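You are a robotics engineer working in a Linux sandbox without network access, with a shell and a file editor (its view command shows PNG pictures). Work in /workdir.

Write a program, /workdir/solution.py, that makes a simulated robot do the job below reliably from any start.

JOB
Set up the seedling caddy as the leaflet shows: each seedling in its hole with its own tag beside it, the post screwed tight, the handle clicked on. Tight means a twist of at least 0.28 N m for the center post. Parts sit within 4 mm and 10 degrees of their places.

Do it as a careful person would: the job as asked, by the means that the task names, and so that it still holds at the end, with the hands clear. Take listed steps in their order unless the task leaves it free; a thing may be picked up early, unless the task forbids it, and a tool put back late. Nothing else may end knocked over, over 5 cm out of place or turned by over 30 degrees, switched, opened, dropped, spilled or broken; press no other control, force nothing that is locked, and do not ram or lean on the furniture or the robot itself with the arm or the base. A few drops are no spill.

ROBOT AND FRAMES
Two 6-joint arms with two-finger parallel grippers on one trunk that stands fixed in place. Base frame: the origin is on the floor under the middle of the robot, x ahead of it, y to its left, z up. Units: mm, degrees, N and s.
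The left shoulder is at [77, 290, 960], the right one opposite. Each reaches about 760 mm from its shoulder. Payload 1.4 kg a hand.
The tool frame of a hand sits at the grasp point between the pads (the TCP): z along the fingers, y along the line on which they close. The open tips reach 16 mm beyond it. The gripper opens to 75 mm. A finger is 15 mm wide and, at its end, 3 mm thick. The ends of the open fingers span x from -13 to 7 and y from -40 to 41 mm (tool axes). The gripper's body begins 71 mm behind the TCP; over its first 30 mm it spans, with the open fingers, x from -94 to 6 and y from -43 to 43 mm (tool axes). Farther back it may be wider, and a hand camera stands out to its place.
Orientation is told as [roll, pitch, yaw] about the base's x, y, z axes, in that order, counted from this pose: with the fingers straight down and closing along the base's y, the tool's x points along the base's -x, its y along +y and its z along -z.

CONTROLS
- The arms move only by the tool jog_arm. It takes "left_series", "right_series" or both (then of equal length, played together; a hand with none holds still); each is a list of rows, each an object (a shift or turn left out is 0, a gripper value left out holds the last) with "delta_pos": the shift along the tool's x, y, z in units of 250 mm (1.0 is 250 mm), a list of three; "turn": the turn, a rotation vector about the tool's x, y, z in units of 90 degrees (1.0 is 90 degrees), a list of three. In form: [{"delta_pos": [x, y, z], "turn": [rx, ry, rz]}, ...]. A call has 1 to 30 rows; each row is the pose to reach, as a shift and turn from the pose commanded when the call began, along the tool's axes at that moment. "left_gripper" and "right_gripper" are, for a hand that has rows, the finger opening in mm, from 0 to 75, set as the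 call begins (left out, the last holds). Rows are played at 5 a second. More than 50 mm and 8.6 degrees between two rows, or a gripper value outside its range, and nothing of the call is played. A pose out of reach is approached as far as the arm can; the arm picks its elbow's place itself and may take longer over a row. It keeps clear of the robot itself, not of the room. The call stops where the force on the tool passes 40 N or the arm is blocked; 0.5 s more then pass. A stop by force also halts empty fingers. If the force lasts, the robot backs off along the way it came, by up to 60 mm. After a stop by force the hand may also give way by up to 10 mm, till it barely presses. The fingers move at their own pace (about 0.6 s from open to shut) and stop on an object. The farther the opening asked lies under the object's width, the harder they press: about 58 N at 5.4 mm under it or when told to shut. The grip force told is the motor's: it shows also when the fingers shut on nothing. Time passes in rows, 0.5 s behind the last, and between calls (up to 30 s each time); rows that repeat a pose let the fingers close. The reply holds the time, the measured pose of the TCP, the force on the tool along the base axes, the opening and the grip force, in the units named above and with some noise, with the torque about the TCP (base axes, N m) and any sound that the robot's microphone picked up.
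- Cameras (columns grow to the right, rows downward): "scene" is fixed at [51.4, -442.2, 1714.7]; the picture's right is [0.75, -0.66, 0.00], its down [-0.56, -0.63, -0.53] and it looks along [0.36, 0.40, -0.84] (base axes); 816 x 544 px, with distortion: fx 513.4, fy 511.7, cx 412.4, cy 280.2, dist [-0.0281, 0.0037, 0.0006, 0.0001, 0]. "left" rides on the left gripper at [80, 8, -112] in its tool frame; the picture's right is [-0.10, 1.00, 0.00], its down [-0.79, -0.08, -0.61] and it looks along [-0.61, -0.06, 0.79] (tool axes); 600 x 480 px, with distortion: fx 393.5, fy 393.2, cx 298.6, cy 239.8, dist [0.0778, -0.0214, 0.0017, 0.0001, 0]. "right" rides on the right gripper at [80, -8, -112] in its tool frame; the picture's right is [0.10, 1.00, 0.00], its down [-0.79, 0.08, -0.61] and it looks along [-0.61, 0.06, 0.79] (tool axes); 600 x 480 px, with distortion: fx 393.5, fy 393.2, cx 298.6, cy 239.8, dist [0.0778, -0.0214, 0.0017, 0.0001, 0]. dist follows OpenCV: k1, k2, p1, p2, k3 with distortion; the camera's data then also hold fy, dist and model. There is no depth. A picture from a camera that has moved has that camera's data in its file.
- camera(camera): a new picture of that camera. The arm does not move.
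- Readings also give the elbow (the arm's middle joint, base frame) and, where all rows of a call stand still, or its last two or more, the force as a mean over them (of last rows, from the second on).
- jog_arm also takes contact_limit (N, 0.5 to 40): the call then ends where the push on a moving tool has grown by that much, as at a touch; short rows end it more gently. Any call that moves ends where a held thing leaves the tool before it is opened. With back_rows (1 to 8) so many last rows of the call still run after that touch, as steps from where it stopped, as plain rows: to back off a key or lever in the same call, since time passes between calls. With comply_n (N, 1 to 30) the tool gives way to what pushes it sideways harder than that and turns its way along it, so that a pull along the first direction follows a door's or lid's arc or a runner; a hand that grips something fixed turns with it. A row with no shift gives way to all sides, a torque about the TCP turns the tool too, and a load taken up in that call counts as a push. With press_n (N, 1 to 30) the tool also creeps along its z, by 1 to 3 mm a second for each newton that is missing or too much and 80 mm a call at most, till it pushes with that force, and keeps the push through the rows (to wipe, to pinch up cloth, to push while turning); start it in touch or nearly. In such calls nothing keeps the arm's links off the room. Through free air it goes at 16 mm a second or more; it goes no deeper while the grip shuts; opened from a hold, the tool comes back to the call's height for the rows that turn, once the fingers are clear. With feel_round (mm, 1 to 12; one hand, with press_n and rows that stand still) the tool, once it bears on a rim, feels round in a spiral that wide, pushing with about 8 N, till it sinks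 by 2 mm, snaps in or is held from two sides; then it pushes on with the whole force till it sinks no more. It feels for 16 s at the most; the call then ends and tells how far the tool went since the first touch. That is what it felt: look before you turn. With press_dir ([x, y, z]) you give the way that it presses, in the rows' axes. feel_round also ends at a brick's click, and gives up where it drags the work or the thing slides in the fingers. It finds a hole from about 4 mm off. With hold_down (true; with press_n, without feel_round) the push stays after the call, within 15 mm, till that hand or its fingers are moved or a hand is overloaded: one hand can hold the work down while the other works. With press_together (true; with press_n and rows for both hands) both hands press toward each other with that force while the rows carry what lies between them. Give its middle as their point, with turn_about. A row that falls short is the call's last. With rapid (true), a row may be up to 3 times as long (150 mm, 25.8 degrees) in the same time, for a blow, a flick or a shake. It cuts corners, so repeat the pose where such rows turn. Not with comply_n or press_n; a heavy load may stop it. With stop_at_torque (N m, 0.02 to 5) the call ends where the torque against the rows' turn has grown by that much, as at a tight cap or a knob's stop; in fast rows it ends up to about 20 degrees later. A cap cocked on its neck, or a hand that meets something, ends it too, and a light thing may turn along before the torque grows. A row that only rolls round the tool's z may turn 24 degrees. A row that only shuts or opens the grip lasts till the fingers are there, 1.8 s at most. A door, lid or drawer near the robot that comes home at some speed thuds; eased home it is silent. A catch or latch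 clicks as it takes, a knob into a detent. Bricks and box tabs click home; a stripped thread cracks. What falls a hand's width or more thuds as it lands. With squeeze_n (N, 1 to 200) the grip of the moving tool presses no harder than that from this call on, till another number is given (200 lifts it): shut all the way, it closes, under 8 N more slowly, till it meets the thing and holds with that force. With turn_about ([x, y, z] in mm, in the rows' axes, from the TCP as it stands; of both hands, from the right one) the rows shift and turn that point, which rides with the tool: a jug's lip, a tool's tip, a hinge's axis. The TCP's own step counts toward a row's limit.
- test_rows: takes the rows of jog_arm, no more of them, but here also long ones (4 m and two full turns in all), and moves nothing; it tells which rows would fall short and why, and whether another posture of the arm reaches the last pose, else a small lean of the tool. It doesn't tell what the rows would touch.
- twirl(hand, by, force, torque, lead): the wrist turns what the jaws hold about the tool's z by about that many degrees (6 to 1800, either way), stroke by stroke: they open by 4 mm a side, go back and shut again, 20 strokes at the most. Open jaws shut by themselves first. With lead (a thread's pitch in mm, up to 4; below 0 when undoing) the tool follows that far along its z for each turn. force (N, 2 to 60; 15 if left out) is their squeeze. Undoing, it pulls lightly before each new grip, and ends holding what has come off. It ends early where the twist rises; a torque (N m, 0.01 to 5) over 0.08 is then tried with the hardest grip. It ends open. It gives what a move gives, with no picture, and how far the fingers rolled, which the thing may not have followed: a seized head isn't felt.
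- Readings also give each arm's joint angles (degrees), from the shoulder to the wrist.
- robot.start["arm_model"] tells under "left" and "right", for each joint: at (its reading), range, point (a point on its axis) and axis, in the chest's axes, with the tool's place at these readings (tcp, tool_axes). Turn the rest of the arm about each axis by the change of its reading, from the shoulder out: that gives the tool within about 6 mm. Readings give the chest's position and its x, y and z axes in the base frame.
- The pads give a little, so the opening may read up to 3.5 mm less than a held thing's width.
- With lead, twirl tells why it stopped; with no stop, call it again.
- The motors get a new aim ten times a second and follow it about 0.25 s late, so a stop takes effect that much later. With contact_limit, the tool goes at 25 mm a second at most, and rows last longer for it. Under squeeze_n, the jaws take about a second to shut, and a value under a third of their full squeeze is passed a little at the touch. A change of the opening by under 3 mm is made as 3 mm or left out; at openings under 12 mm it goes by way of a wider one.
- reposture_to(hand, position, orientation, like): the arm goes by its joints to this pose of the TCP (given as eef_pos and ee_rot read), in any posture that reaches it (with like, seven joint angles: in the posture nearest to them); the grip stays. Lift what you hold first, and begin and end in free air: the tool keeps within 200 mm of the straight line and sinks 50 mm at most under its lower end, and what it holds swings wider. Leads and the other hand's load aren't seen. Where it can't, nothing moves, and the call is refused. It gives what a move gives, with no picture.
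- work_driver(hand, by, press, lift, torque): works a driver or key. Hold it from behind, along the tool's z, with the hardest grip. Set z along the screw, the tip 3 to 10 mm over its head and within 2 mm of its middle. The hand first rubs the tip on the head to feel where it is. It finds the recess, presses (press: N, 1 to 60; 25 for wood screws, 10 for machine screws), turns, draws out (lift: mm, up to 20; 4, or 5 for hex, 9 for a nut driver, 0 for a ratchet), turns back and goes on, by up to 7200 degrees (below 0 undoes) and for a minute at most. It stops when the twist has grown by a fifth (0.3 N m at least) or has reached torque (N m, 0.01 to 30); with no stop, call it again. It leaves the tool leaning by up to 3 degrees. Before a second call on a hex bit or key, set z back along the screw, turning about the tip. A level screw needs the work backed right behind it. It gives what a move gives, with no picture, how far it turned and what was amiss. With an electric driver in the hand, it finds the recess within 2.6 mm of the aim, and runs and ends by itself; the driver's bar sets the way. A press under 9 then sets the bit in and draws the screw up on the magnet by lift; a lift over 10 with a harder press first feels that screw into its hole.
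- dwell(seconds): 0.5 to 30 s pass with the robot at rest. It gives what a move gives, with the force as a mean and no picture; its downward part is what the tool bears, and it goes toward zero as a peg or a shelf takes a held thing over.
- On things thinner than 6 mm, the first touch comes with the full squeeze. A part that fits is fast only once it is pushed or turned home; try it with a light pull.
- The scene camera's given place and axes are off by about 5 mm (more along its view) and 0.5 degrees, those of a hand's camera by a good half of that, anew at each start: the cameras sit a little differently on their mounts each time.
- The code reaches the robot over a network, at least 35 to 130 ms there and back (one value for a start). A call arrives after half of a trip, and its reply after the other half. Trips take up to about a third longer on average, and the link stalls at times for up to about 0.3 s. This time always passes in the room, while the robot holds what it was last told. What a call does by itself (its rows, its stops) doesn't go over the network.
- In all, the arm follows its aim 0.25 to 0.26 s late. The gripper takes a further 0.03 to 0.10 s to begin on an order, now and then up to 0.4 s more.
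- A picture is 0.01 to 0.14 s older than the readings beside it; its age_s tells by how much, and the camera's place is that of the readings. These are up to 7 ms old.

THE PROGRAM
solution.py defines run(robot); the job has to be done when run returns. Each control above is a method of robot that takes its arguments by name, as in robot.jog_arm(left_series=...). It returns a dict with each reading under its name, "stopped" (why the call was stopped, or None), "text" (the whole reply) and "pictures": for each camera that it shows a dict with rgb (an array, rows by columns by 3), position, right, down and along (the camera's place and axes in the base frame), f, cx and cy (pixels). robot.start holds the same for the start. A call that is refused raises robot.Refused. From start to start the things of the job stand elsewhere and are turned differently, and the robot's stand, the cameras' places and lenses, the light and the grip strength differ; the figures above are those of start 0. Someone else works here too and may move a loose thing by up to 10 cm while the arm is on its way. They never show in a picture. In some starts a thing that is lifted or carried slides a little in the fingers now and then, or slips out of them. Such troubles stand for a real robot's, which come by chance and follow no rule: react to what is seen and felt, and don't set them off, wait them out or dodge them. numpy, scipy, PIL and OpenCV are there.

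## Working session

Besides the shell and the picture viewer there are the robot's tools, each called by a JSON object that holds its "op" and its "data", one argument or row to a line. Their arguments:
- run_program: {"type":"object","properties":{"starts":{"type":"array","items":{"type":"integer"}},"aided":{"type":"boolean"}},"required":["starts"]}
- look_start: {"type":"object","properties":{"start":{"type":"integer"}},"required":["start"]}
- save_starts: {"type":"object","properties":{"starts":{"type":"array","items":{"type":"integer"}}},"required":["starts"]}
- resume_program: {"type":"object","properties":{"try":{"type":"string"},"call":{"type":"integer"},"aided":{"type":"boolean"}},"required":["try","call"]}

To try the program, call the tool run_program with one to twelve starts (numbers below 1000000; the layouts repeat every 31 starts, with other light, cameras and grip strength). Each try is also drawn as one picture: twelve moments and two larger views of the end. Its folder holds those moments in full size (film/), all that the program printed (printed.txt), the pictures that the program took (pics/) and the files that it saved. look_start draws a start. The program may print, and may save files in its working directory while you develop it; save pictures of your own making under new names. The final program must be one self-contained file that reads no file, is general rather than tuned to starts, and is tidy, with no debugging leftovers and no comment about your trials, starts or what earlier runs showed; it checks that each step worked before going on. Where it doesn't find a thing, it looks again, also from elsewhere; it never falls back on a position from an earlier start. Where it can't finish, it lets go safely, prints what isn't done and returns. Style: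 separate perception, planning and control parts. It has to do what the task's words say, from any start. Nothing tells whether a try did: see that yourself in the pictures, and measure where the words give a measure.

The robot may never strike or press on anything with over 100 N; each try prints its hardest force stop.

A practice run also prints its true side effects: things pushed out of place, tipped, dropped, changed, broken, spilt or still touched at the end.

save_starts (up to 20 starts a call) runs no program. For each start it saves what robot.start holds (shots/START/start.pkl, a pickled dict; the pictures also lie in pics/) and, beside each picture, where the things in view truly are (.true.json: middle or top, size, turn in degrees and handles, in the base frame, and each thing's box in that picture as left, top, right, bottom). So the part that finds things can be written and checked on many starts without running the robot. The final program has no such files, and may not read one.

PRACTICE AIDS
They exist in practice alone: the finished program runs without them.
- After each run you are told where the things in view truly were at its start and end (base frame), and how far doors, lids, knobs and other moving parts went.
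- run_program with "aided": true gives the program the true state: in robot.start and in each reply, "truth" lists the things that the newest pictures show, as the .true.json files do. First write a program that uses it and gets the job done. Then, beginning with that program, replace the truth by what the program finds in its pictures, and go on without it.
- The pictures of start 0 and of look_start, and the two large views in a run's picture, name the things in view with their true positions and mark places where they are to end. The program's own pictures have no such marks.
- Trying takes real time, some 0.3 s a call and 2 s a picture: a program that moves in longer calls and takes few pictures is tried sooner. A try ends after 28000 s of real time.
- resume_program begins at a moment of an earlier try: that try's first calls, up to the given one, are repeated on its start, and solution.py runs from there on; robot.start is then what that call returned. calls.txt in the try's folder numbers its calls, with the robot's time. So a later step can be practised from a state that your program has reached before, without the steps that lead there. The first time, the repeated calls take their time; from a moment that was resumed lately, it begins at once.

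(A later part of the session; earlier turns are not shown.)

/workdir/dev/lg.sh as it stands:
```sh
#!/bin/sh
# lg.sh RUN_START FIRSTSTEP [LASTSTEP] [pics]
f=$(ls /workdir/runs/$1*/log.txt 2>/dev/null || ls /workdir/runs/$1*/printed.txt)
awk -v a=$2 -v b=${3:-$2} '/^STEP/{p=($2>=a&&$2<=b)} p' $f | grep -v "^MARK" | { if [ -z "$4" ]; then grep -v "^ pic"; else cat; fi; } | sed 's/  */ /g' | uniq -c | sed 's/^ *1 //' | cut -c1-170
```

View /workdir/v/m.png

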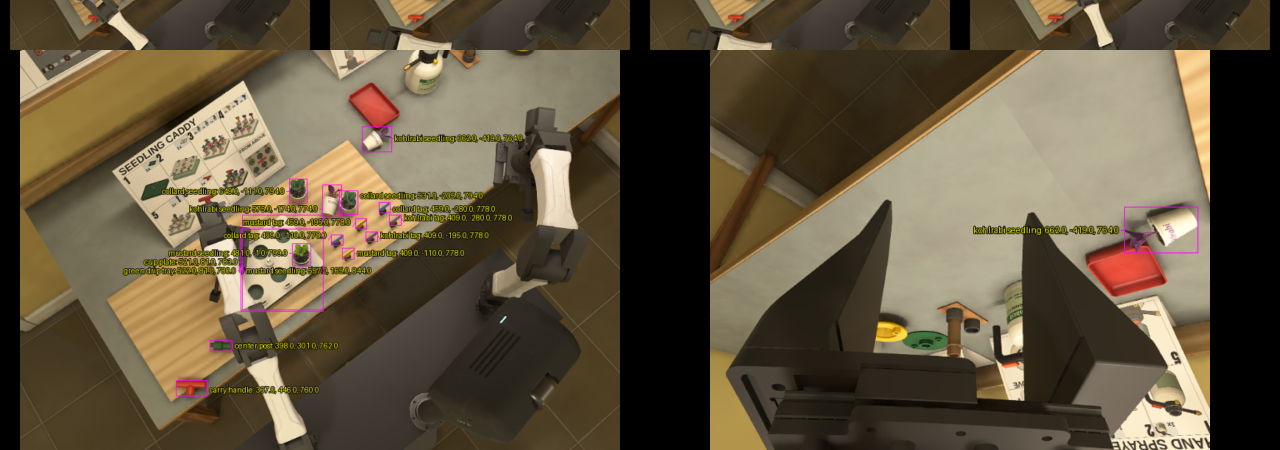

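View /workdir/v/a.png

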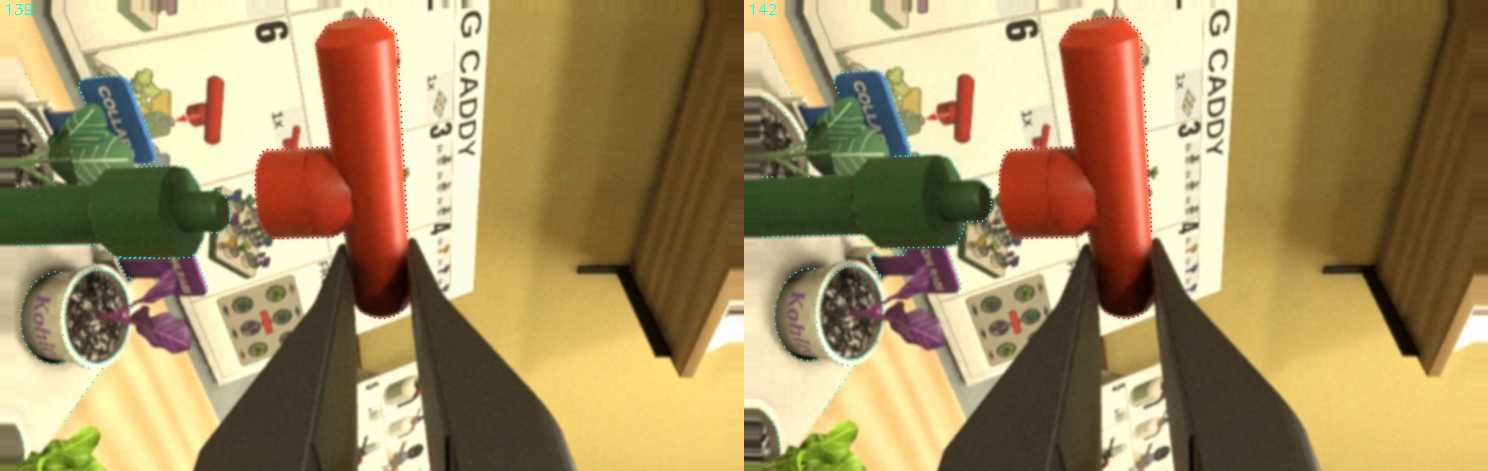

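```bash
cd /workdir/dev; tail -32 ../runs/034_start117/log.txt | sed 's/  */ /g' | cut -c1-130 | head -16; echo; for s in 94 95; do grep -B4 -A2 "not down on the plate" ../runs/034_start$s/log.txt | sed 's/  */ /g' | cut -c1-150;  grep -A8 "not down on the plate" ../runs/034_start$s/log.txt | grep "stroke" | sed 's/  */ /g'; done; echo; grep -B9 -A12 "does not go down" ../runs/034_start100/log.txt | sed 's/  */ /g' | cut -c1-150; echo; ./lg.sh 034_start107 15 15 | grep -v "twist\|stroke" | head -30;  ./lg.sh 034_start107 17 17 | awk 'NR<8||NR>28'
```

```text
Trouble: the mustard seedling keeps sliding
 pic 161 c420 L 0.6s 16 PlSe | pl:142/149 se:72/110 se:72/110 
 pic 162 c422 L 0.6s 16 PlSe | pl:139/151 se:73/109 se:87/112 
 pic 163 c424 L 0.6s 16 PlSe | pl:138/147 se:77/110 se:81/113 se:11/16 
 pic 164 c426 L 0.6s 16 PlSe | pl:141/152 se:81/111 se:85/113 se:9/14 
Trouble: the mustard seedling keeps sliding
 pic 165 c430 L 0.6s 16 PlSe | pl:140/147 se:78/114 se:75/113 se:7/14 
 pic 166 c432 L 0.6s 16 PlSe | pl:139/150 se:81/110 se:81/114 
 pic 167 c434 L 0.6s 16 PlSe | pl:143/153 se:78/111 se:85/113 
 pic 168 c436 L 1.0s 16 PlSe | pl:140/150 se:75/111 se:76/114 se:9/14 
Trouble: the mustard seedling keeps sliding
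 pic 169 c440 L 0.6s 16 PlSe | pl:147/155 se:68/110 se:80/114 se:12/18 
 pic 170 c442 L 0.6s 16 PlSe | pl:141/149 se:74/112 se:78/112 se:9/14 
 pic 171 c444 L 0.9s 16 PlSe | pl:140/151 se:78/111 se:83/110 
 pic 172 c446 L 0.7s 16 PlSe | pl:140/150 se:74/110 se:78/112 se:9/14 
Trouble: the mustard seedling keeps sliding

 stroke post seen [ 1.86 1.4 44.86] yaw -132.1 tilt 1.7 true [ 1. 1. 101.] yaw -161.0 tilt 0 err [ 1.92 1.58 -3.17]
 twist 2.3183074635228422 [-0.16, -0.44, 0.5] [1.0, -3.9, 8.4] 25.8
 twist 3.4444080609713694 [-0.22, -0.56, 0.56] [-0.3, -3.1, 8.9] 25.8
 pic 130 c585 L 0.6s 16 PlPoSeSeSeSeSeSeTaTaTaTaTaTa | pl:40/41 po:53/82 
Trouble: the post is not down on the plate
 pic 131 c591 L 0.4s 16 PlPoSeSeSeSeSeSeTaTaTaTaTaTa | pl:43/58 
 pic 132 c594 L 0.7s 16 PlPoSeSeSeSeSeSeTaTaTaTaTaTa | pl:75/82 po:67/111 po:72/112 
 stroke post seen [ 0.86 0.3 45.84] yaw -131.4 tilt 1.2 true [ 1. 1. 101.] yaw -162.0 tilt 0 err [ 0.63 0.06 -2.17]
 pic 131 c571 L 0.6s 16 PlSeSeSeSeSeTaTaTaTaTaTaPoSe | pl:86/94 
 stroke post seen [-34.43 4.61 43.62] yaw -131.0 tilt 1.4 true [-38. 2. 101.] yaw 176.0 tilt 0 err [ 4.37 3.58 -4.4 ]
 twist 1.661484344223453 [-0.01, 0.16, 0.6] [3.2, -4.0, 8.5] 25.9
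 pic 132 c578 L 0.4s 16 PlSeSeSeSeSeTaTaTaTaTaTaPoSe | pl:60/69 
Trouble: the post is not down on the plate
 pic 133 c584 L 0.4s 16 PlSeSeSeSeSeTaTaTaTaTaTaPoSe | pl:39/49 
 pic 134 c587 L 0.4s 16 PlSeSeSeSeSeTaTaTaTaTaTaPoSe | pl:83/91 
 stroke post seen [-37.98 1.56 45.83] yaw -130.3 tilt 0.2 true [-38. 2. 101.] yaw 176.0 tilt 0 err [ 0.15 -0.31 -2.17]

 before kohlrabi seedling seen [ 53.25 -458.37 7. ] yaw 78.2 tilt 80.8 true [ 53. -502. 14.] yaw -2.0 tilt 80 err [0.15 0.2 0.02]
 pic 32 c131 R 0.5s 16 Se | se:61/98 se:57/91 
 width 44.8 4.2 [-1.28 0.08 3.11 0.03 0.72 -0.11]
 held kohlrabi seedling seen [ 49. -455.69 29.88] yaw 65.3 tilt 82.3 true [ 49. -498. 36.] yaw -4.0 tilt 81 err [ 0.51 -1.29 -0.22]
 pic 33 c134 R 0.1s 16 PlSeSeSe | pl:34/35 se:82/98 
 down [-9.25 -0.71 -4.82] [1.6, 0.4, 7.9]
 pic 34 c137 R 0.5s 16 PlSeSeSe | pl:21/25 se:54/78 se:56/78 
 down again [-7.43 -0.65 -4.18]
 kohlrabi seedling seen [-122.24 179.31 11.8 ] yaw -171.7 tilt 80.3 true [-81. 178. 23.] yaw 86.0 tilt 81 err [ 2.11 0.17 -3.77]
Trouble: the kohlrabi seedling does not go down into its place
 pic 35 c141 R 0.8s 16 PlSeSeSe | pl:34/46 se:74/93 se:76/93 
 down [-0.25 -0.52 -3.96] [2.1, 3.6, 2.0]
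 pic 36 c147 R 0.3s 16 PlSeSeSe | pl:68/80 se:42/61 
 after kohlrabi seedling seen [-110.31 194.18 16.67] yaw 149.8 tilt 80.9 true [-72. 176. 23.] yaw 54.0 tilt 80 err [ 0.77 -0.81 0.6 ]
 pic 37 c150 R 0.3s 16 SePlSeSeTaSe | pl:205/215 
PLAN t=326 kohlrabi seedling R cost 0.5 tilt 20>20 az 80>29 [ 43. -80. 4.] 
 before kohlrabi seedling seen [ -9.66 -189.48 -0. ] yaw -10.6 tilt 0.1 true [ -10. -190. 44.] yaw -100.0 tilt 0 err [ 0.28 0.52 -0. ]
 pic 38 c158 R 0.3s 16 SePlSeSeTaSe | pl:89/96 se:104/130 
 width 43.8 5.6 [-0.81 -0.49 -2.64 0.4 0.6 -0.81]
 held kohlrabi seedling seen [ -13.22 -190.51 35.08] yaw -10.1 tilt 0.9 true [ -13. -190. 78.] yaw -100.0 tilt 0 err [0.2 0.01 1.07]
 pic 39 c160 R 0.6s 16 SePlSeSeSe | pl:107/120 se:90/128 se:96/129 
 peck [0. 0.] [ 0.04 -0.26 -6.36] [-0.8, -0.3, 0.2]

STEP 15 screw the post tight t=864 real 1000
PLAN t=871 post L cost 4.8 tilt 12>23 az 154>150 [-45.35 272.94 9.46] STOPOVER
 before post seen [-140.15 178.77 17.23] yaw -175.3 tilt 98.5 true [-191. 191. 10.] yaw 167.0 tilt 99 err [-0.2 -0.33 -0.59]
 width 25.9 59.9 [-3.92 0. 2.43 0. 0. 0. ]
 held post UNSEEN [-137.76 178.07 52.65] yaw -171.5 tilt 98.2 true [-189. 191. 45.] yaw 168.0 tilt 99 err [ 0.17 -0.91 0.13]
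 down [-6.06 1.6 -0.57] [1.0, -0.8, -0.2]
 after post seen [-50.55 277.11 8.42] yaw -27.0 tilt 85.2 true [-97. 303. 12.] yaw 52.0 tilt 86 err [ 0.1 -0.55 0.84]
PLAN t=907 post L cost 1.5 tilt 41>45 az -29>59 [ 0. 0. 53.5] 
 before post seen [-50.51 278.74 7.58] yaw -25.0 tilt 85.7 true [-97. 303. 12.] yaw 52.0 tilt 86 err [ 0.08 1.02 -0.42]
 width 25.9 59.7 [ 9.6 -0.19 14.98 0.2 8.04 -0.01]
 held post seen [-50.96 279.8 29.6 ] yaw -27.4 tilt 77.1 true [-96. 303. 47.] yaw 52.0 tilt 86 err [-0.49 1.22 -5.58]
 spotted post seen [ -8.18 -11.91 68.16] yaw -120.2 tilt 6.8 true [ -4. -8. 121.] yaw -97.0 tilt 9 err [ 0.5 0.22 -0.21]
 hover [ -8.39 -11.8 8.63]
 peck [0. 0.] [-5.78 -6. 9.16] [-0.6, -0.1, 0.9]
 spotted post seen [-5.36 -7.26 68.08] yaw -120.1 tilt 5.5 true [ -2. -4. 121.] yaw -97.0 tilt 7 err [ 0.45 0.16 -0.16]
 seen [-5.57 -7.11 8.55]
Trouble: the post has slid in the fingers
 spotted post seen [-6.87 -3.81 60.46] yaw -120.3 tilt 5.3 true [ -3. -1. 114.] yaw -98.0 tilt 7 err [ 0.21 -0.12 -0.76]
 hover [-7.1 -4.19 0.89]
 peck [0. 0.] [ 0.32 1.69 -7.25] [1.6, -0.7, 2.2]
 spotted post seen [ 0.46 1.7 52.55] yaw -121.9 tilt 1.2 true [ 0. 1. 106.] yaw -99.0 tilt 0 err [ 0.81 -0.38 -0.46]
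 seen [ 0.13 1.18 -7.03]
 down [ 0.31 1.83 -0.93] [3.0, -2.3, 3.1]
 after post seen [ 0.85 0.76 52.82] yaw -119.9 tilt 0.5 true [ 0. 1. 106.] yaw -99.0 tilt 0 err [ 0.86 -0.74 -0.18]
 ! 545 stopped in row 12 (left hand): the torque grew by the amount asked; the commanded pose is now the measured one {}
STEP 17 click the handle on t=1294 real 1658
PLAN t=1300 handle L cost 1.6 tilt 28>51 az 152>-14 [ 0. 0. 143.5] 
 before handle seen [-226.34 338.74 2.09] yaw -158.1 tilt 79.0 true [-210. 329. 5.] yaw 65.0 tilt 79 err [-0.34 1.19 0.62]
 width 17.0 59.7 [ 0.09 -0.08 1.32 0.42 0.29 -0.09]
 held handle seen [-227.61 338.96 36.04] yaw -159.3 tilt 78.4 true [-211. 329. 40.] yaw 65.0 tilt 79 err [-0.58 1.55 -0.25]
 peck [0. 0.] [ 3.22 -2.1 -2.64] [-2.2, 0.5, 6.3]
 peck [-2.26 1.47] [ 3.03 0.08 -4.25] [-0.1, 0.3, 2.0]
 peck [-6.09 -1.71] [-0.76 -2.05 -2.26] [-0.5, 0.5, 2.7]
Trouble: the handle does not go in
 peck [0. 0.] [ 2.71 -1.01 -6.51] [-0.1, 0.4, 2.2]
 down [ 2.94 -0.93 -1.01] [3.8, -1.2, 0.1]
 after handle seen [ -0.26 2.64 143.16] yaw 179.6 tilt 1.8 true [ -1. 2. 162.] yaw 89.0 tilt 0 err [ 0.17 0.53 -0.37]
 push 12 [-2.77 0.1 -1.6 0.17 0.38 0.14] [-1.9, 0.8, 12.7]
 ! 670 None {'heard': 'snap'}
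 push 18 [-2.61 0.54 -2.74 0.12 0.49 0.26] [2.0, -0.9, 19.2]
```

```bash
cd /workdir/dev && wc -l src/* && cat src/10_basics* src/20_shapes*
```

```text
   100 src/10_basics.py
   305 src/20_shapes.py
    79 src/30_kinematics.py
   353 src/40_perception.py
   110 src/45_calibration.py
   342 src/47_world.py
   383 src/50_planning.py
   518 src/60_control.py
   185 src/70_job.py
  2375 total
"""Sets up the seedling caddy: plate, seedlings, tags, center post, carry handle.

The file has five parts: the shapes of the things, the arms' kinematics, perception, planning and
control. The job at the end puts them together. Units are mm, degrees, N and s; poses are 4 x 4 matrices.
"""
import collections
import contextlib
import functools
import itertools
from dataclasses import dataclass, field

import cv2
import numpy as np
from scipy.spatial import ConvexHull
from scipy.spatial.transform import Rotation

X, Y, Z = np.eye(3)


def rot(axis, degrees):
    """Rotation matrix about a unit axis; an array of angles gives a stack of matrices."""
    return turn(np.multiply.outer(degrees, axis))


def turn(vector):
    """Rotation matrix (or stack) for a rotation vector in degrees."""
    vector = np.asarray(vector, float)
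    flat = Rotation.from_rotvec(vector.reshape(-1, 3), degrees=True).as_matrix()
    return flat.reshape(vector.shape[:-1] + (3, 3))


def turn_of(matrix):
    """Rotation vector in degrees of a rotation matrix or pose."""
    flat = Rotation.from_matrix(matrix[..., :3, :3].reshape(-1, 3, 3)).as_rotvec(degrees=True)
    return flat.reshape(matrix.shape[:-2] + (3,))


def pose(place=(0, 0, 0), axes=np.eye(3)):
    place, axes = np.asarray(place, float), np.asarray(axes, float)
    out = np.zeros(np.broadcast_shapes(place.shape[:-1], axes.shape[:-2]) + (4, 4))
    out[..., :3, :3], out[..., :3, 3], out[..., 3, 3] = axes, place, 1
    return out


def inverse(frame):
    back = np.swapaxes(frame[..., :3, :3], -1, -2)
    return pose(-(back @ frame[..., :3, 3:])[..., 0], back)


def carry(frame, points):
    """Points (n x 3, or one) given in a frame, told in the frame's parent."""
    points = np.asarray(points, float)
    if points.ndim == 1:
        return frame[..., :3, :3] @ points + frame[..., :3, 3]
    return points @ np.swapaxes(frame[..., :3, :3], -1, -2) + frame[..., None, :3, 3]


def shifted(frame, shift):
    return pose(shift) @ frame


def nudged(frame, change):
    """The frame shifted by change[:3] and turned about its own origin by change[3:], in parent axes."""
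    change = np.asarray(change, float)
    return pose(frame[..., :3, 3] + change[..., :3], turn(change[..., 3:]) @ frame[..., :3, :3])


def change_between(start, end):
    """The inverse of nudged."""
    turned = end[..., :3, :3] @ np.swapaxes(start[..., :3, :3], -1, -2)
    return np.concatenate([end[..., :3, 3] - start[..., :3, 3], turn_of(turned)], -1)


def length(vectors):
    return np.linalg.norm(vectors, axis=-1)


def unit(vectors):
    return vectors / np.maximum(length(vectors), 1e-12)[..., None]


def angle_between(first, second):
    return np.degrees(np.arccos(np.clip(np.sum(unit(first) * unit(second), -1), -1, 1)))


def heading(vector):
    return np.degrees(np.arctan2(vector[..., 1], vector[..., 0]))


def wrapped(degrees, period=360):
    return (degrees + period / 2) % period - period / 2


def spread_of(shift, angle):
    """Covariance of a pose change from deviations in mm and degrees, one or three of each."""
    return np.diag(np.concatenate([np.broadcast_to(shift, 3), np.broadcast_to(angle, 3)]) ** 2.0)


class Trouble(Exception):
    """A step could not be done."""


# ---------------------------------------------------------------------------------------------------
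# Shapes: the things, the bench and the hand, each as convex solids in a frame of its own
# ---------------------------------------------------------------------------------------------------

BOARD_TOP, TABLE_TOP = 750.0, 740.0
TRAY_FLOOR, PLATE_SEAT, STUD_TIP = 4.0, 30.0, 59.5
HUB_TOP, SOCKET_TOP, HOLDER_TOP, HANDLE_TOP = 18.0, 12.0, 18.0, 37.0
POST_GRIP, POST_SHOULDER, POST_TOP = 82.0, 94.0, 106.0
FINGERTIP = 15.0
KINDS = ("mustard", "collard", "kohlrabi")
# The leaflet's view from above: each hole's place on the plate and its seedling, far row first.
LEAFLET = {(43, 80): "mustard", (43, 0): "collard", (43, -80): "kohlrabi",
           (-43, 80): "collard", (-43, 0): "kohlrabi", (-43, -80): "mustard"}
SOCKETS = {(85 * np.sign(x), y): kind for (x, y), kind in LEAFLET.items()}
TAG_HOLDERS = [(x, y) for x in (-155, -105) for y in (-190, -275, -360)]
FINGERS_DOWN = np.diag([-1.0, 1.0, -1.0])
ASKEW = spread_of((8, 8, 4), 10)


def ring(radius, height, count=32):
    angles = (np.arange(count) + 0.5) * 2 * np.pi / count
    return np.column_stack([radius * np.cos(angles), radius * np.sin(angles), np.full(count, height)])


def lathe(*profile, count=32):
    return np.vstack([ring(radius, height, count) for radius, height in profile])


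def rounded(half_x, half_y, radius, height):
    """The corners of a rectangle with rounded corners, anticlockwise."""
    angles = np.radians(np.add.outer([0, 90, 180, 270], np.linspace(0, 90, 6)).ravel())
    centres = np.repeat([[1, 1], [-1, 1], [-1, -1], [1, -1]], 6, 0) * [half_x - radius, half_y - radius]
    return np.column_stack([centres + radius * np.column_stack([np.cos(angles), np.sin(angles)]),
                            np.full(24, height)])


def box(*spans):
    return np.array(list(itertools.product(*spans)), float)


class Solid:
    """A convex piece. With a colour, its outline is looked for in pictures; a soft one is a mere envelope."""

    def __init__(self, corners, colour=None, soft=False):
        self.corners, self.colour, self.soft = corners, colour, soft
        self.hull = ConvexHull(corners)
        self.planes = np.unique(self.hull.equations.round(4), axis=0)
        self.centre = (corners.min(0) + corners.max(0)) / 2
        self.radius = length(corners - self.centre).max()

    def blends_with(self, other):
        """Whether an outline is lost in front of another solid."""
        return other.colour == self.colour or other.colour == "leaf" and self.colour in ("tag", "green")

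    def surface(self, spacing):
        """Evenly strewn points of the surface, each followed by its normal."""
        triangles = self.corners[self.hull.simplices]
        areas = length(np.cross(triangles[:, 1] - triangles[:, 0], triangles[:, 2] - triangles[:, 0])) / 2
        count = max(8, int(areas.sum() / spacing ** 2))
        chosen = np.searchsorted(np.cumsum(areas), (np.arange(count) + 0.5) * areas.sum() / count)
        shares = np.random.default_rng(0).dirichlet(np.ones(3), count)
        return np.hstack([np.einsum("nk,nkd->nd", shares, triangles[chosen]), self.hull.equations[chosen, :3]])

    def skin(self, spacing):
        """Points on the edges and faces, for clearance tests."""
        ends = self.corners[self.hull.simplices[:, [[0, 1], [1, 2], [2, 0]]]].reshape(-1, 2, 3)
        lines = [np.linspace(a, b, int(length(b - a) / spacing) + 2) for a, b in ends]
        points = np.vstack([self.corners, *lines, self.surface(spacing)[:, :3]])
        first = np.unique(np.floor(points / spacing), axis=0, return_index=True)[1]
        return points[np.sort(first)]


def padded(points, margin):
    return Solid((np.asarray(points)[:, None] + box(*[(-margin, margin)] * 3)).reshape(-1, 3))


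def crease(loop, spacing, hole=False, facing=0, at=(0, 0)):
    """Samples on the edge of a level face: point, way out of the face, and when they count.

    With facing 1 they count only where the way out leads toward the camera, with -1 only elsewhere.
    """
    steps = np.roll(loop, -1, 0) - loop
    marks = np.concatenate([[0], np.cumsum(length(steps))])
    along = np.arange(spacing / 2, marks[-1], spacing)
    index = np.searchsorted(marks, along) - 1
    points = loop[index] + unit(steps[index]) * (along - marks[index])[:, None] + (*at, 0)
    return np.column_stack([points, np.cross(unit(steps[index]), -Z if hole else Z), np.full(len(points), facing)])


@dataclass
class Patch:
    """Points with normals at which a colour should show (sign 1) or should not (sign -1)."""
    colour: str
    spots: np.ndarray
    weight: float = 1.0
    sign: int = 1
    rimmed: bool = False


def level(points):
    return np.hstack([points, np.tile(Z, (len(points), 1))])


def painted(solids, spacing):
    return Patch(solids[0].colour, np.vstack([solid.surface(spacing) for solid in solids]), rimmed=True)


@dataclass
class Rest:
    """A way to lie on a level support, how the thing looks then, a point by which a search begins, and the leeway."""
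    tilt: float
    patches: list
    key: tuple
    key_colour: str
    spread: np.ndarray
    steady: bool = True


def hand_axes(azimuth, tilt, roll=0.0):
    """Fingers down, then leaned so that they point toward the azimuth with the camera low."""
    return rot(Z, azimuth) @ rot(Y, -np.asarray(tilt, float)) @ rot(X, roll) @ FINGERS_DOWN


def grips(axes, centre, depth):
    """Tool poses whose fingertips reach so far past a point between the pads."""
    return pose(centre - axes[..., 2] * (FINGERTIP - depth), axes).reshape(-1, 4, 4)


def grid(*ranges):
    return [values.ravel() for values in np.meshgrid(*ranges, indexing="ij")]


@dataclass(eq=False)
class Shape:
    name: str
    solids: list
    rests: list = field(default_factory=list)
    creases: dict = field(default_factory=dict)
    period: float = 180.0
    grasps: np.ndarray = None
    spare_grasps: tuple = ()
    width: float = 0.0
    gap: float = 8.0
    squeeze: float = 200.0
    yields: bool = False
    leeway: float = 1.2
    pecks_per_look: int = 3
    needs_spotter: bool = False
    thin: bool = False
    kind_colours: tuple = ()
    kind_spots: np.ndarray = None

    def __post_init__(self):
        self.corners = np.vstack([solid.corners for solid in self.solids if not solid.soft])
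        self.centre = (self.corners.min(0) + self.corners.max(0)) / 2
        self.radius = length(self.corners - self.centre).max()

    @property
    def opening(self):
        return self.width + 2 * self.gap

    def skin(self):
        return np.vstack([solid.skin(min(12.0, self.radius / 7)) for solid in self.solids])

    def resting(self, tilt, yaws):
        """Poses on the plane z = 0 with the middle over the origin."""
        axes = rot(Z, yaws) @ rot(Y, -tilt)
        lowest = (self.corners @ rot(Y, -tilt)[2]).min()
        return pose(-(axes @ self.centre) * (1, 1, 0) - lowest * Z, axes)


def tray_shape():
    """Origin: on the board, under the stud."""
    pan = Solid(np.vstack([rounded(97, 121, 12, 0), rounded(97.6, 121.5, 12, 25.1)]))
    stud = Solid(lathe((3.8, 25.4), (3.8, STUD_TIP - 1), (3.2, STUD_TIP), count=16), "steel")
    patches = [Patch("green", level(crease(rounded(83, 107, 12, 20), 25)[:, :3])),
               Patch("green", level(crease(rounded(116, 140, 12, 20), 25)[:, :3]), sign=-1)]
    rest = Rest(0, patches, (0, 0, 20), "green", spread_of((40, 40, 0.3), (0.05, 0.05, 8)))
    creases = {"green": crease(rounded(97.85, 121.75, 12, 25.1), 4, facing=-1),
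               "rim": crease(rounded(97.4, 121.3, 12, 25.1), 4, facing=1)}
    return Shape("tray", [pan, stud], [rest], creases)


def plate_shape():
    """Origin: the middle of the top face."""
    outline = rounded(98, 122, 12.3, 0)
    solids = [Solid(np.vstack([outline, outline - 4 * Z])), Solid(lathe((12.1, 0), (12.1, HUB_TOP), count=16)),
              Solid(box((-93, 93), (-117, 117), (-11, -4)), soft=True)]
    solids += [Solid(box((-4.6, 4.6), (-9.2, 9.2), (0, SOCKET_TOP)) + (*at, 0)) for at in SOCKETS]
    creases = [crease(outline, 5), crease(ring(12.1, HUB_TOP), 3, facing=1)]
    creases += [crease(ring(22.55, 0, 64), 4, hole=True, at=at) for at in LEAFLET]
    creases += [crease(rounded(2.05, 6.55, 0.1, SOCKET_TOP), 2.5, hole=True, at=at) for at in SOCKETS]
    around = np.vstack([ring(31, 0, 10) + (*at, 0) for at in LEAFLET])
    within = np.vstack([ring(15, -2, 7) + (*at, 0) for at in LEAFLET])
    patches = [Patch("pale", level(around)), Patch("pale", level(within), sign=-1),
               Patch("pale", level(crease(rounded(91, 115, 12, 0), 35)[:, :3]), 0.4),
               Patch("pale", level(crease(rounded(106, 130, 12, -4), 35)[:, :3]), 0.4, sign=-1)]
    azimuths, tilts = grid(np.arange(0, 360, 10), np.arange(-10, 46, 5))
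    heights = 4 + 7 * np.abs(np.sin(np.radians(tilts))) + 7 * np.cos(np.radians(tilts))
    grasps = grips(hand_axes(azimuths, tilts), np.outer(heights, Z), 7)
    rest = Rest(0, patches, (0, 0, 0), "any", spread_of((20, 20, 3), (3, 3, 8)))
    plate = Shape("plate", solids, [rest], {"pale": np.vstack(creases)}, grasps=grasps, width=24.2)
    plate.corners = np.vstack([plate.corners, solids[2].corners])
    return plate


def cup_shape():
    """Origin: the middle of the bottom."""
    body, lip = Solid(lathe((16.9, 0), (23.9, 44)), "pale"), Solid(lathe((25.5, 44), (25.5, 47)), "pale")
    plant = Solid(lathe((4, 47), (22, 72), (18, 88), count=10), "leaf", soft=True)
    creases = [crease(ring(22.9, 47, 64), 2.5, hole=True), crease(ring(25.75, 47, 64), 4, facing=1)]
    leaves = np.vstack([ring(1, 56, 2), ring(4, 66, 4), ring(10, 74, 6), ring(12, 81, 6)])
    foliage = Patch("leaf", np.hstack([leaves, 0 * leaves]), 0.5)
    soil = Patch("soil", level(np.vstack([ring(18, 45, 12), ring(10, 45, 6)])))
    standing = [soil, foliage, Patch("soil", level(np.vstack([ring(25, 47, 14), ring(29, 44, 14)])), sign=-1),
                Patch("pale", level(ring(24, 47, 16)), 0.5)]
    lying = [painted([body], 8), foliage, Patch("leaf", body.surface(14), 0.3, sign=-1)]
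    rests = [Rest(0, standing, (0, 0, 45), "soil", spread_of((8, 8, 0.5), 0.7)), Rest(80, lying, (0, 0, 74), "leaf", ASKEW)]
    grasps = grips(hand_axes(*grid(np.arange(0, 360, 15), np.arange(-10, 121, 5))), 44 * Z, 9)
    return Shape("seedling", [body, lip, plant], rests, {"pale": np.vstack(creases)}, period=0, grasps=grasps, width=50.4, gap=6.0,
                 squeeze=5.0, yields=True, leeway=3.0, pecks_per_look=1, kind_colours=("lime", "sage", "purple"), kind_spots=leaves)


def tag_shape():
    """Origin: the end of the stem; the face looks along x."""
    outline = rounded(19, 11, 4, 0)[:, [2, 0, 1]] + 45 * Z
    head = Solid(np.vstack([outline - 1.5 * X, outline + 1.5 * X]), "tag")
    stem = Solid(np.vstack([box((-1.5, 1.5), (-3, 3), (0,)), box((-1.5, 1.5), (-6, 6), (7, 35))]), "tag")
    rests = [Rest(tilt, [painted([head, stem], 3.5)], (0, 0, 45), "tag", spread_of((8, 8, 1), (2.5, 2.5, 8)), False) for tilt in (0, 90)]
    grasps = grips(hand_axes(*grid([0, 180], np.arange(-30, 126, 5))), 47 * Z, 9)
    # A tag that lies flat is pinched with the corner of the fingertips that touches the support.
    axes = hand_axes(*grid([0, 180], np.r_[-130:-44:5, 45:131:5]))
    below = np.sign(axes[:, 0, 2:])
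    shallow = grips(axes, 47 * Z + 2.5 * below * X - 6.5 * np.tanh(6 * below * axes[:, 0, :1]) * axes[:, :, 0], 0)
    return Shape("tag", [head, stem], rests, grasps=grasps, spare_grasps=(shallow,), width=38.0, gap=6.0, squeeze=25.0, thin=True, needs_spotter=True,
                 kind_colours=("yellow", "blue", "purple"), kind_spots=box((0,), (-15, -8, 0, 8, 15), (37, 53)))


def post_shape():
    """Origin: the mouth of the threaded bore."""
    shaft = Solid(lathe((9, 0), (9, 72)), "green")
    head = Solid(lathe((9, 70), (13.2, 74), (13.2, POST_SHOULDER)), "green")
    spigot = Solid(lathe((6, POST_SHOULDER), (6, POST_TOP - 1.2), (4.8, POST_TOP)), "green")
    solids = [shaft, head, spigot]
    rests = [Rest(tilt, [painted(solids, 6)], (0, 0, 50), "green", ASKEW, tilt > 0) for tilt in (87, 0)]
    axes = hand_axes(*grid(np.arange(0, 360, 15), np.arange(-115, 116, 5)))
    grasps, *spares = (grips(axes, (POST_GRIP + along) * Z, 6) for along in (0, -7, 7))
    return Shape("post", solids, rests, period=0, grasps=grasps, spare_grasps=spares, width=25.5, needs_spotter=True)


def handle_shape():
    """Origin: the mouth of the socket; the bar runs along y."""
    bar = Solid(lathe((6.5, -40), (9, -37), (9, 37), (6.5, 40))[:, [0, 2, 1]] + 28 * Z, "red")
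    socket = Solid(lathe((12, 0), (12, 16), (9, 26)), "red")
    rests = [Rest(tilt, [painted([bar, socket], 5)], (0, 0, 28), "red", ASKEW, tilt > 0) for tilt in (104, 0)]
    ends, rounds, leans = grid([90, -90], np.arange(-130, 131, 5), [-20, -10, 0, 10, 20, 30])
    axes = rot(Y, rounds) @ hand_axes(ends, leans)
    grasps, *spares = (grips(axes, np.outer(along * np.sign(ends), Y) + 28 * Z, 3) for along in (24, 32))
    return Shape("handle", [bar, socket], rests, grasps=grasps, spare_grasps=spares, width=18.0, gap=6.0)


def bench_shape():
    """The board with its tag holders and peg, the table, and room for what else stands there. Origin: the tray's."""
    board = box((-195, 155), (-430, 430), (TABLE_TOP - BOARD_TOP, 0))
    table = box((-400, 600), (-1200, 900), (-200, TABLE_TOP - BOARD_TOP))
    peg = lathe((4, 0), (4, 13), count=8) + (-145, 210, 0)
    holders = [box((-5, 5), (-9.5, 9.5), (0, HOLDER_TOP)) + (*at, 0) for at in TAG_HOLDERS]
    leaflet = np.vstack([box((180, 500), (-350, 185), (-10,)), box((285, 500), (-350, 185), (265,))])
    neighbours = box((20, 600), (-1200, -660), (-10, 220))
    return Shape("bench", [Solid(corners) for corners in (board, table, peg, *holders, leaflet, neighbours)])


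TRAY, PLATE, CUP, TAG, POST, HANDLE = (tray_shape(), plate_shape(), cup_shape(), tag_shape(), post_shape(),
                                       handle_shape())
BENCH = bench_shape()
LEAFLET_FACE = np.array([(x, y, z) for x, z in ((190, -10), (295, 260)) for y in (-345, 180)], float)
TRUNK = Shape("trunk", [Solid(box((-200, 170), (-440, 440), (745, 860))),
                        *(Solid(lathe((70, 845), (70, 1000), count=12) + (60, y, 0)) for y in (-300, 300))])

# One finger in the tool's frame, with y counted from its pad.
FINGER_EDGE = np.array([(6.7, 24.8, -55.2), (6.4, 7.3, -12.7), (6.3, 2.65, 13.9), (6.3, 0, 14.9), (-7, 0, 14.6),
                        (-35.8, 0, -25.1)])
FINGER = [Solid(np.vstack([box((-7, 6.4), (0, 2.7), (FINGERTIP,)), box((-27, 6.4), (0, 7.3), (-12.7,))])),
          Solid(np.vstack([box((-27, 6.4), (0, 7.3), (-12.7,)), box((-60, 6.7), (0, 24.8), (-55.2, -71))]))]
PALM = [Solid(box((-94, 6), (-43, 43), (-101, -71))), Solid(lathe((40, -200), (40, -101), count=12) - 44 * X),
        Solid(box((0, 70), (-10, 10), (-135, -108)))]
CAMERA_SKIN = np.vstack([ring(21 * np.cos(rise), 21 * np.sin(rise), 9) for rise in np.radians([-70, -35, 0, 35, 70])])
FINGER_SKIN = np.vstack([FINGER[0].corners, FINGER[0].skin(5), FINGER[1].skin(9)])
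PALM_SKIN = np.vstack([np.vstack([solid.corners, solid.skin(16)]) for solid in PALM])


def camera_mount(side):
    return pose((80, 8 * side, -111.5), rot(Z, 5.6 * side) @ rot(Y, -37.73) @ rot(Z, 90))


def on_both_fingers(points, opening):
    outer = points + opening / 2 * Y
    return np.stack([outer, outer * (1, -1, 1)])


def hand_skin(side, opening):
    return np.vstack([*on_both_fingers(FINGER_SKIN, opening), PALM_SKIN, CAMERA_SKIN + camera_mount(side)[:3, 3]])
```

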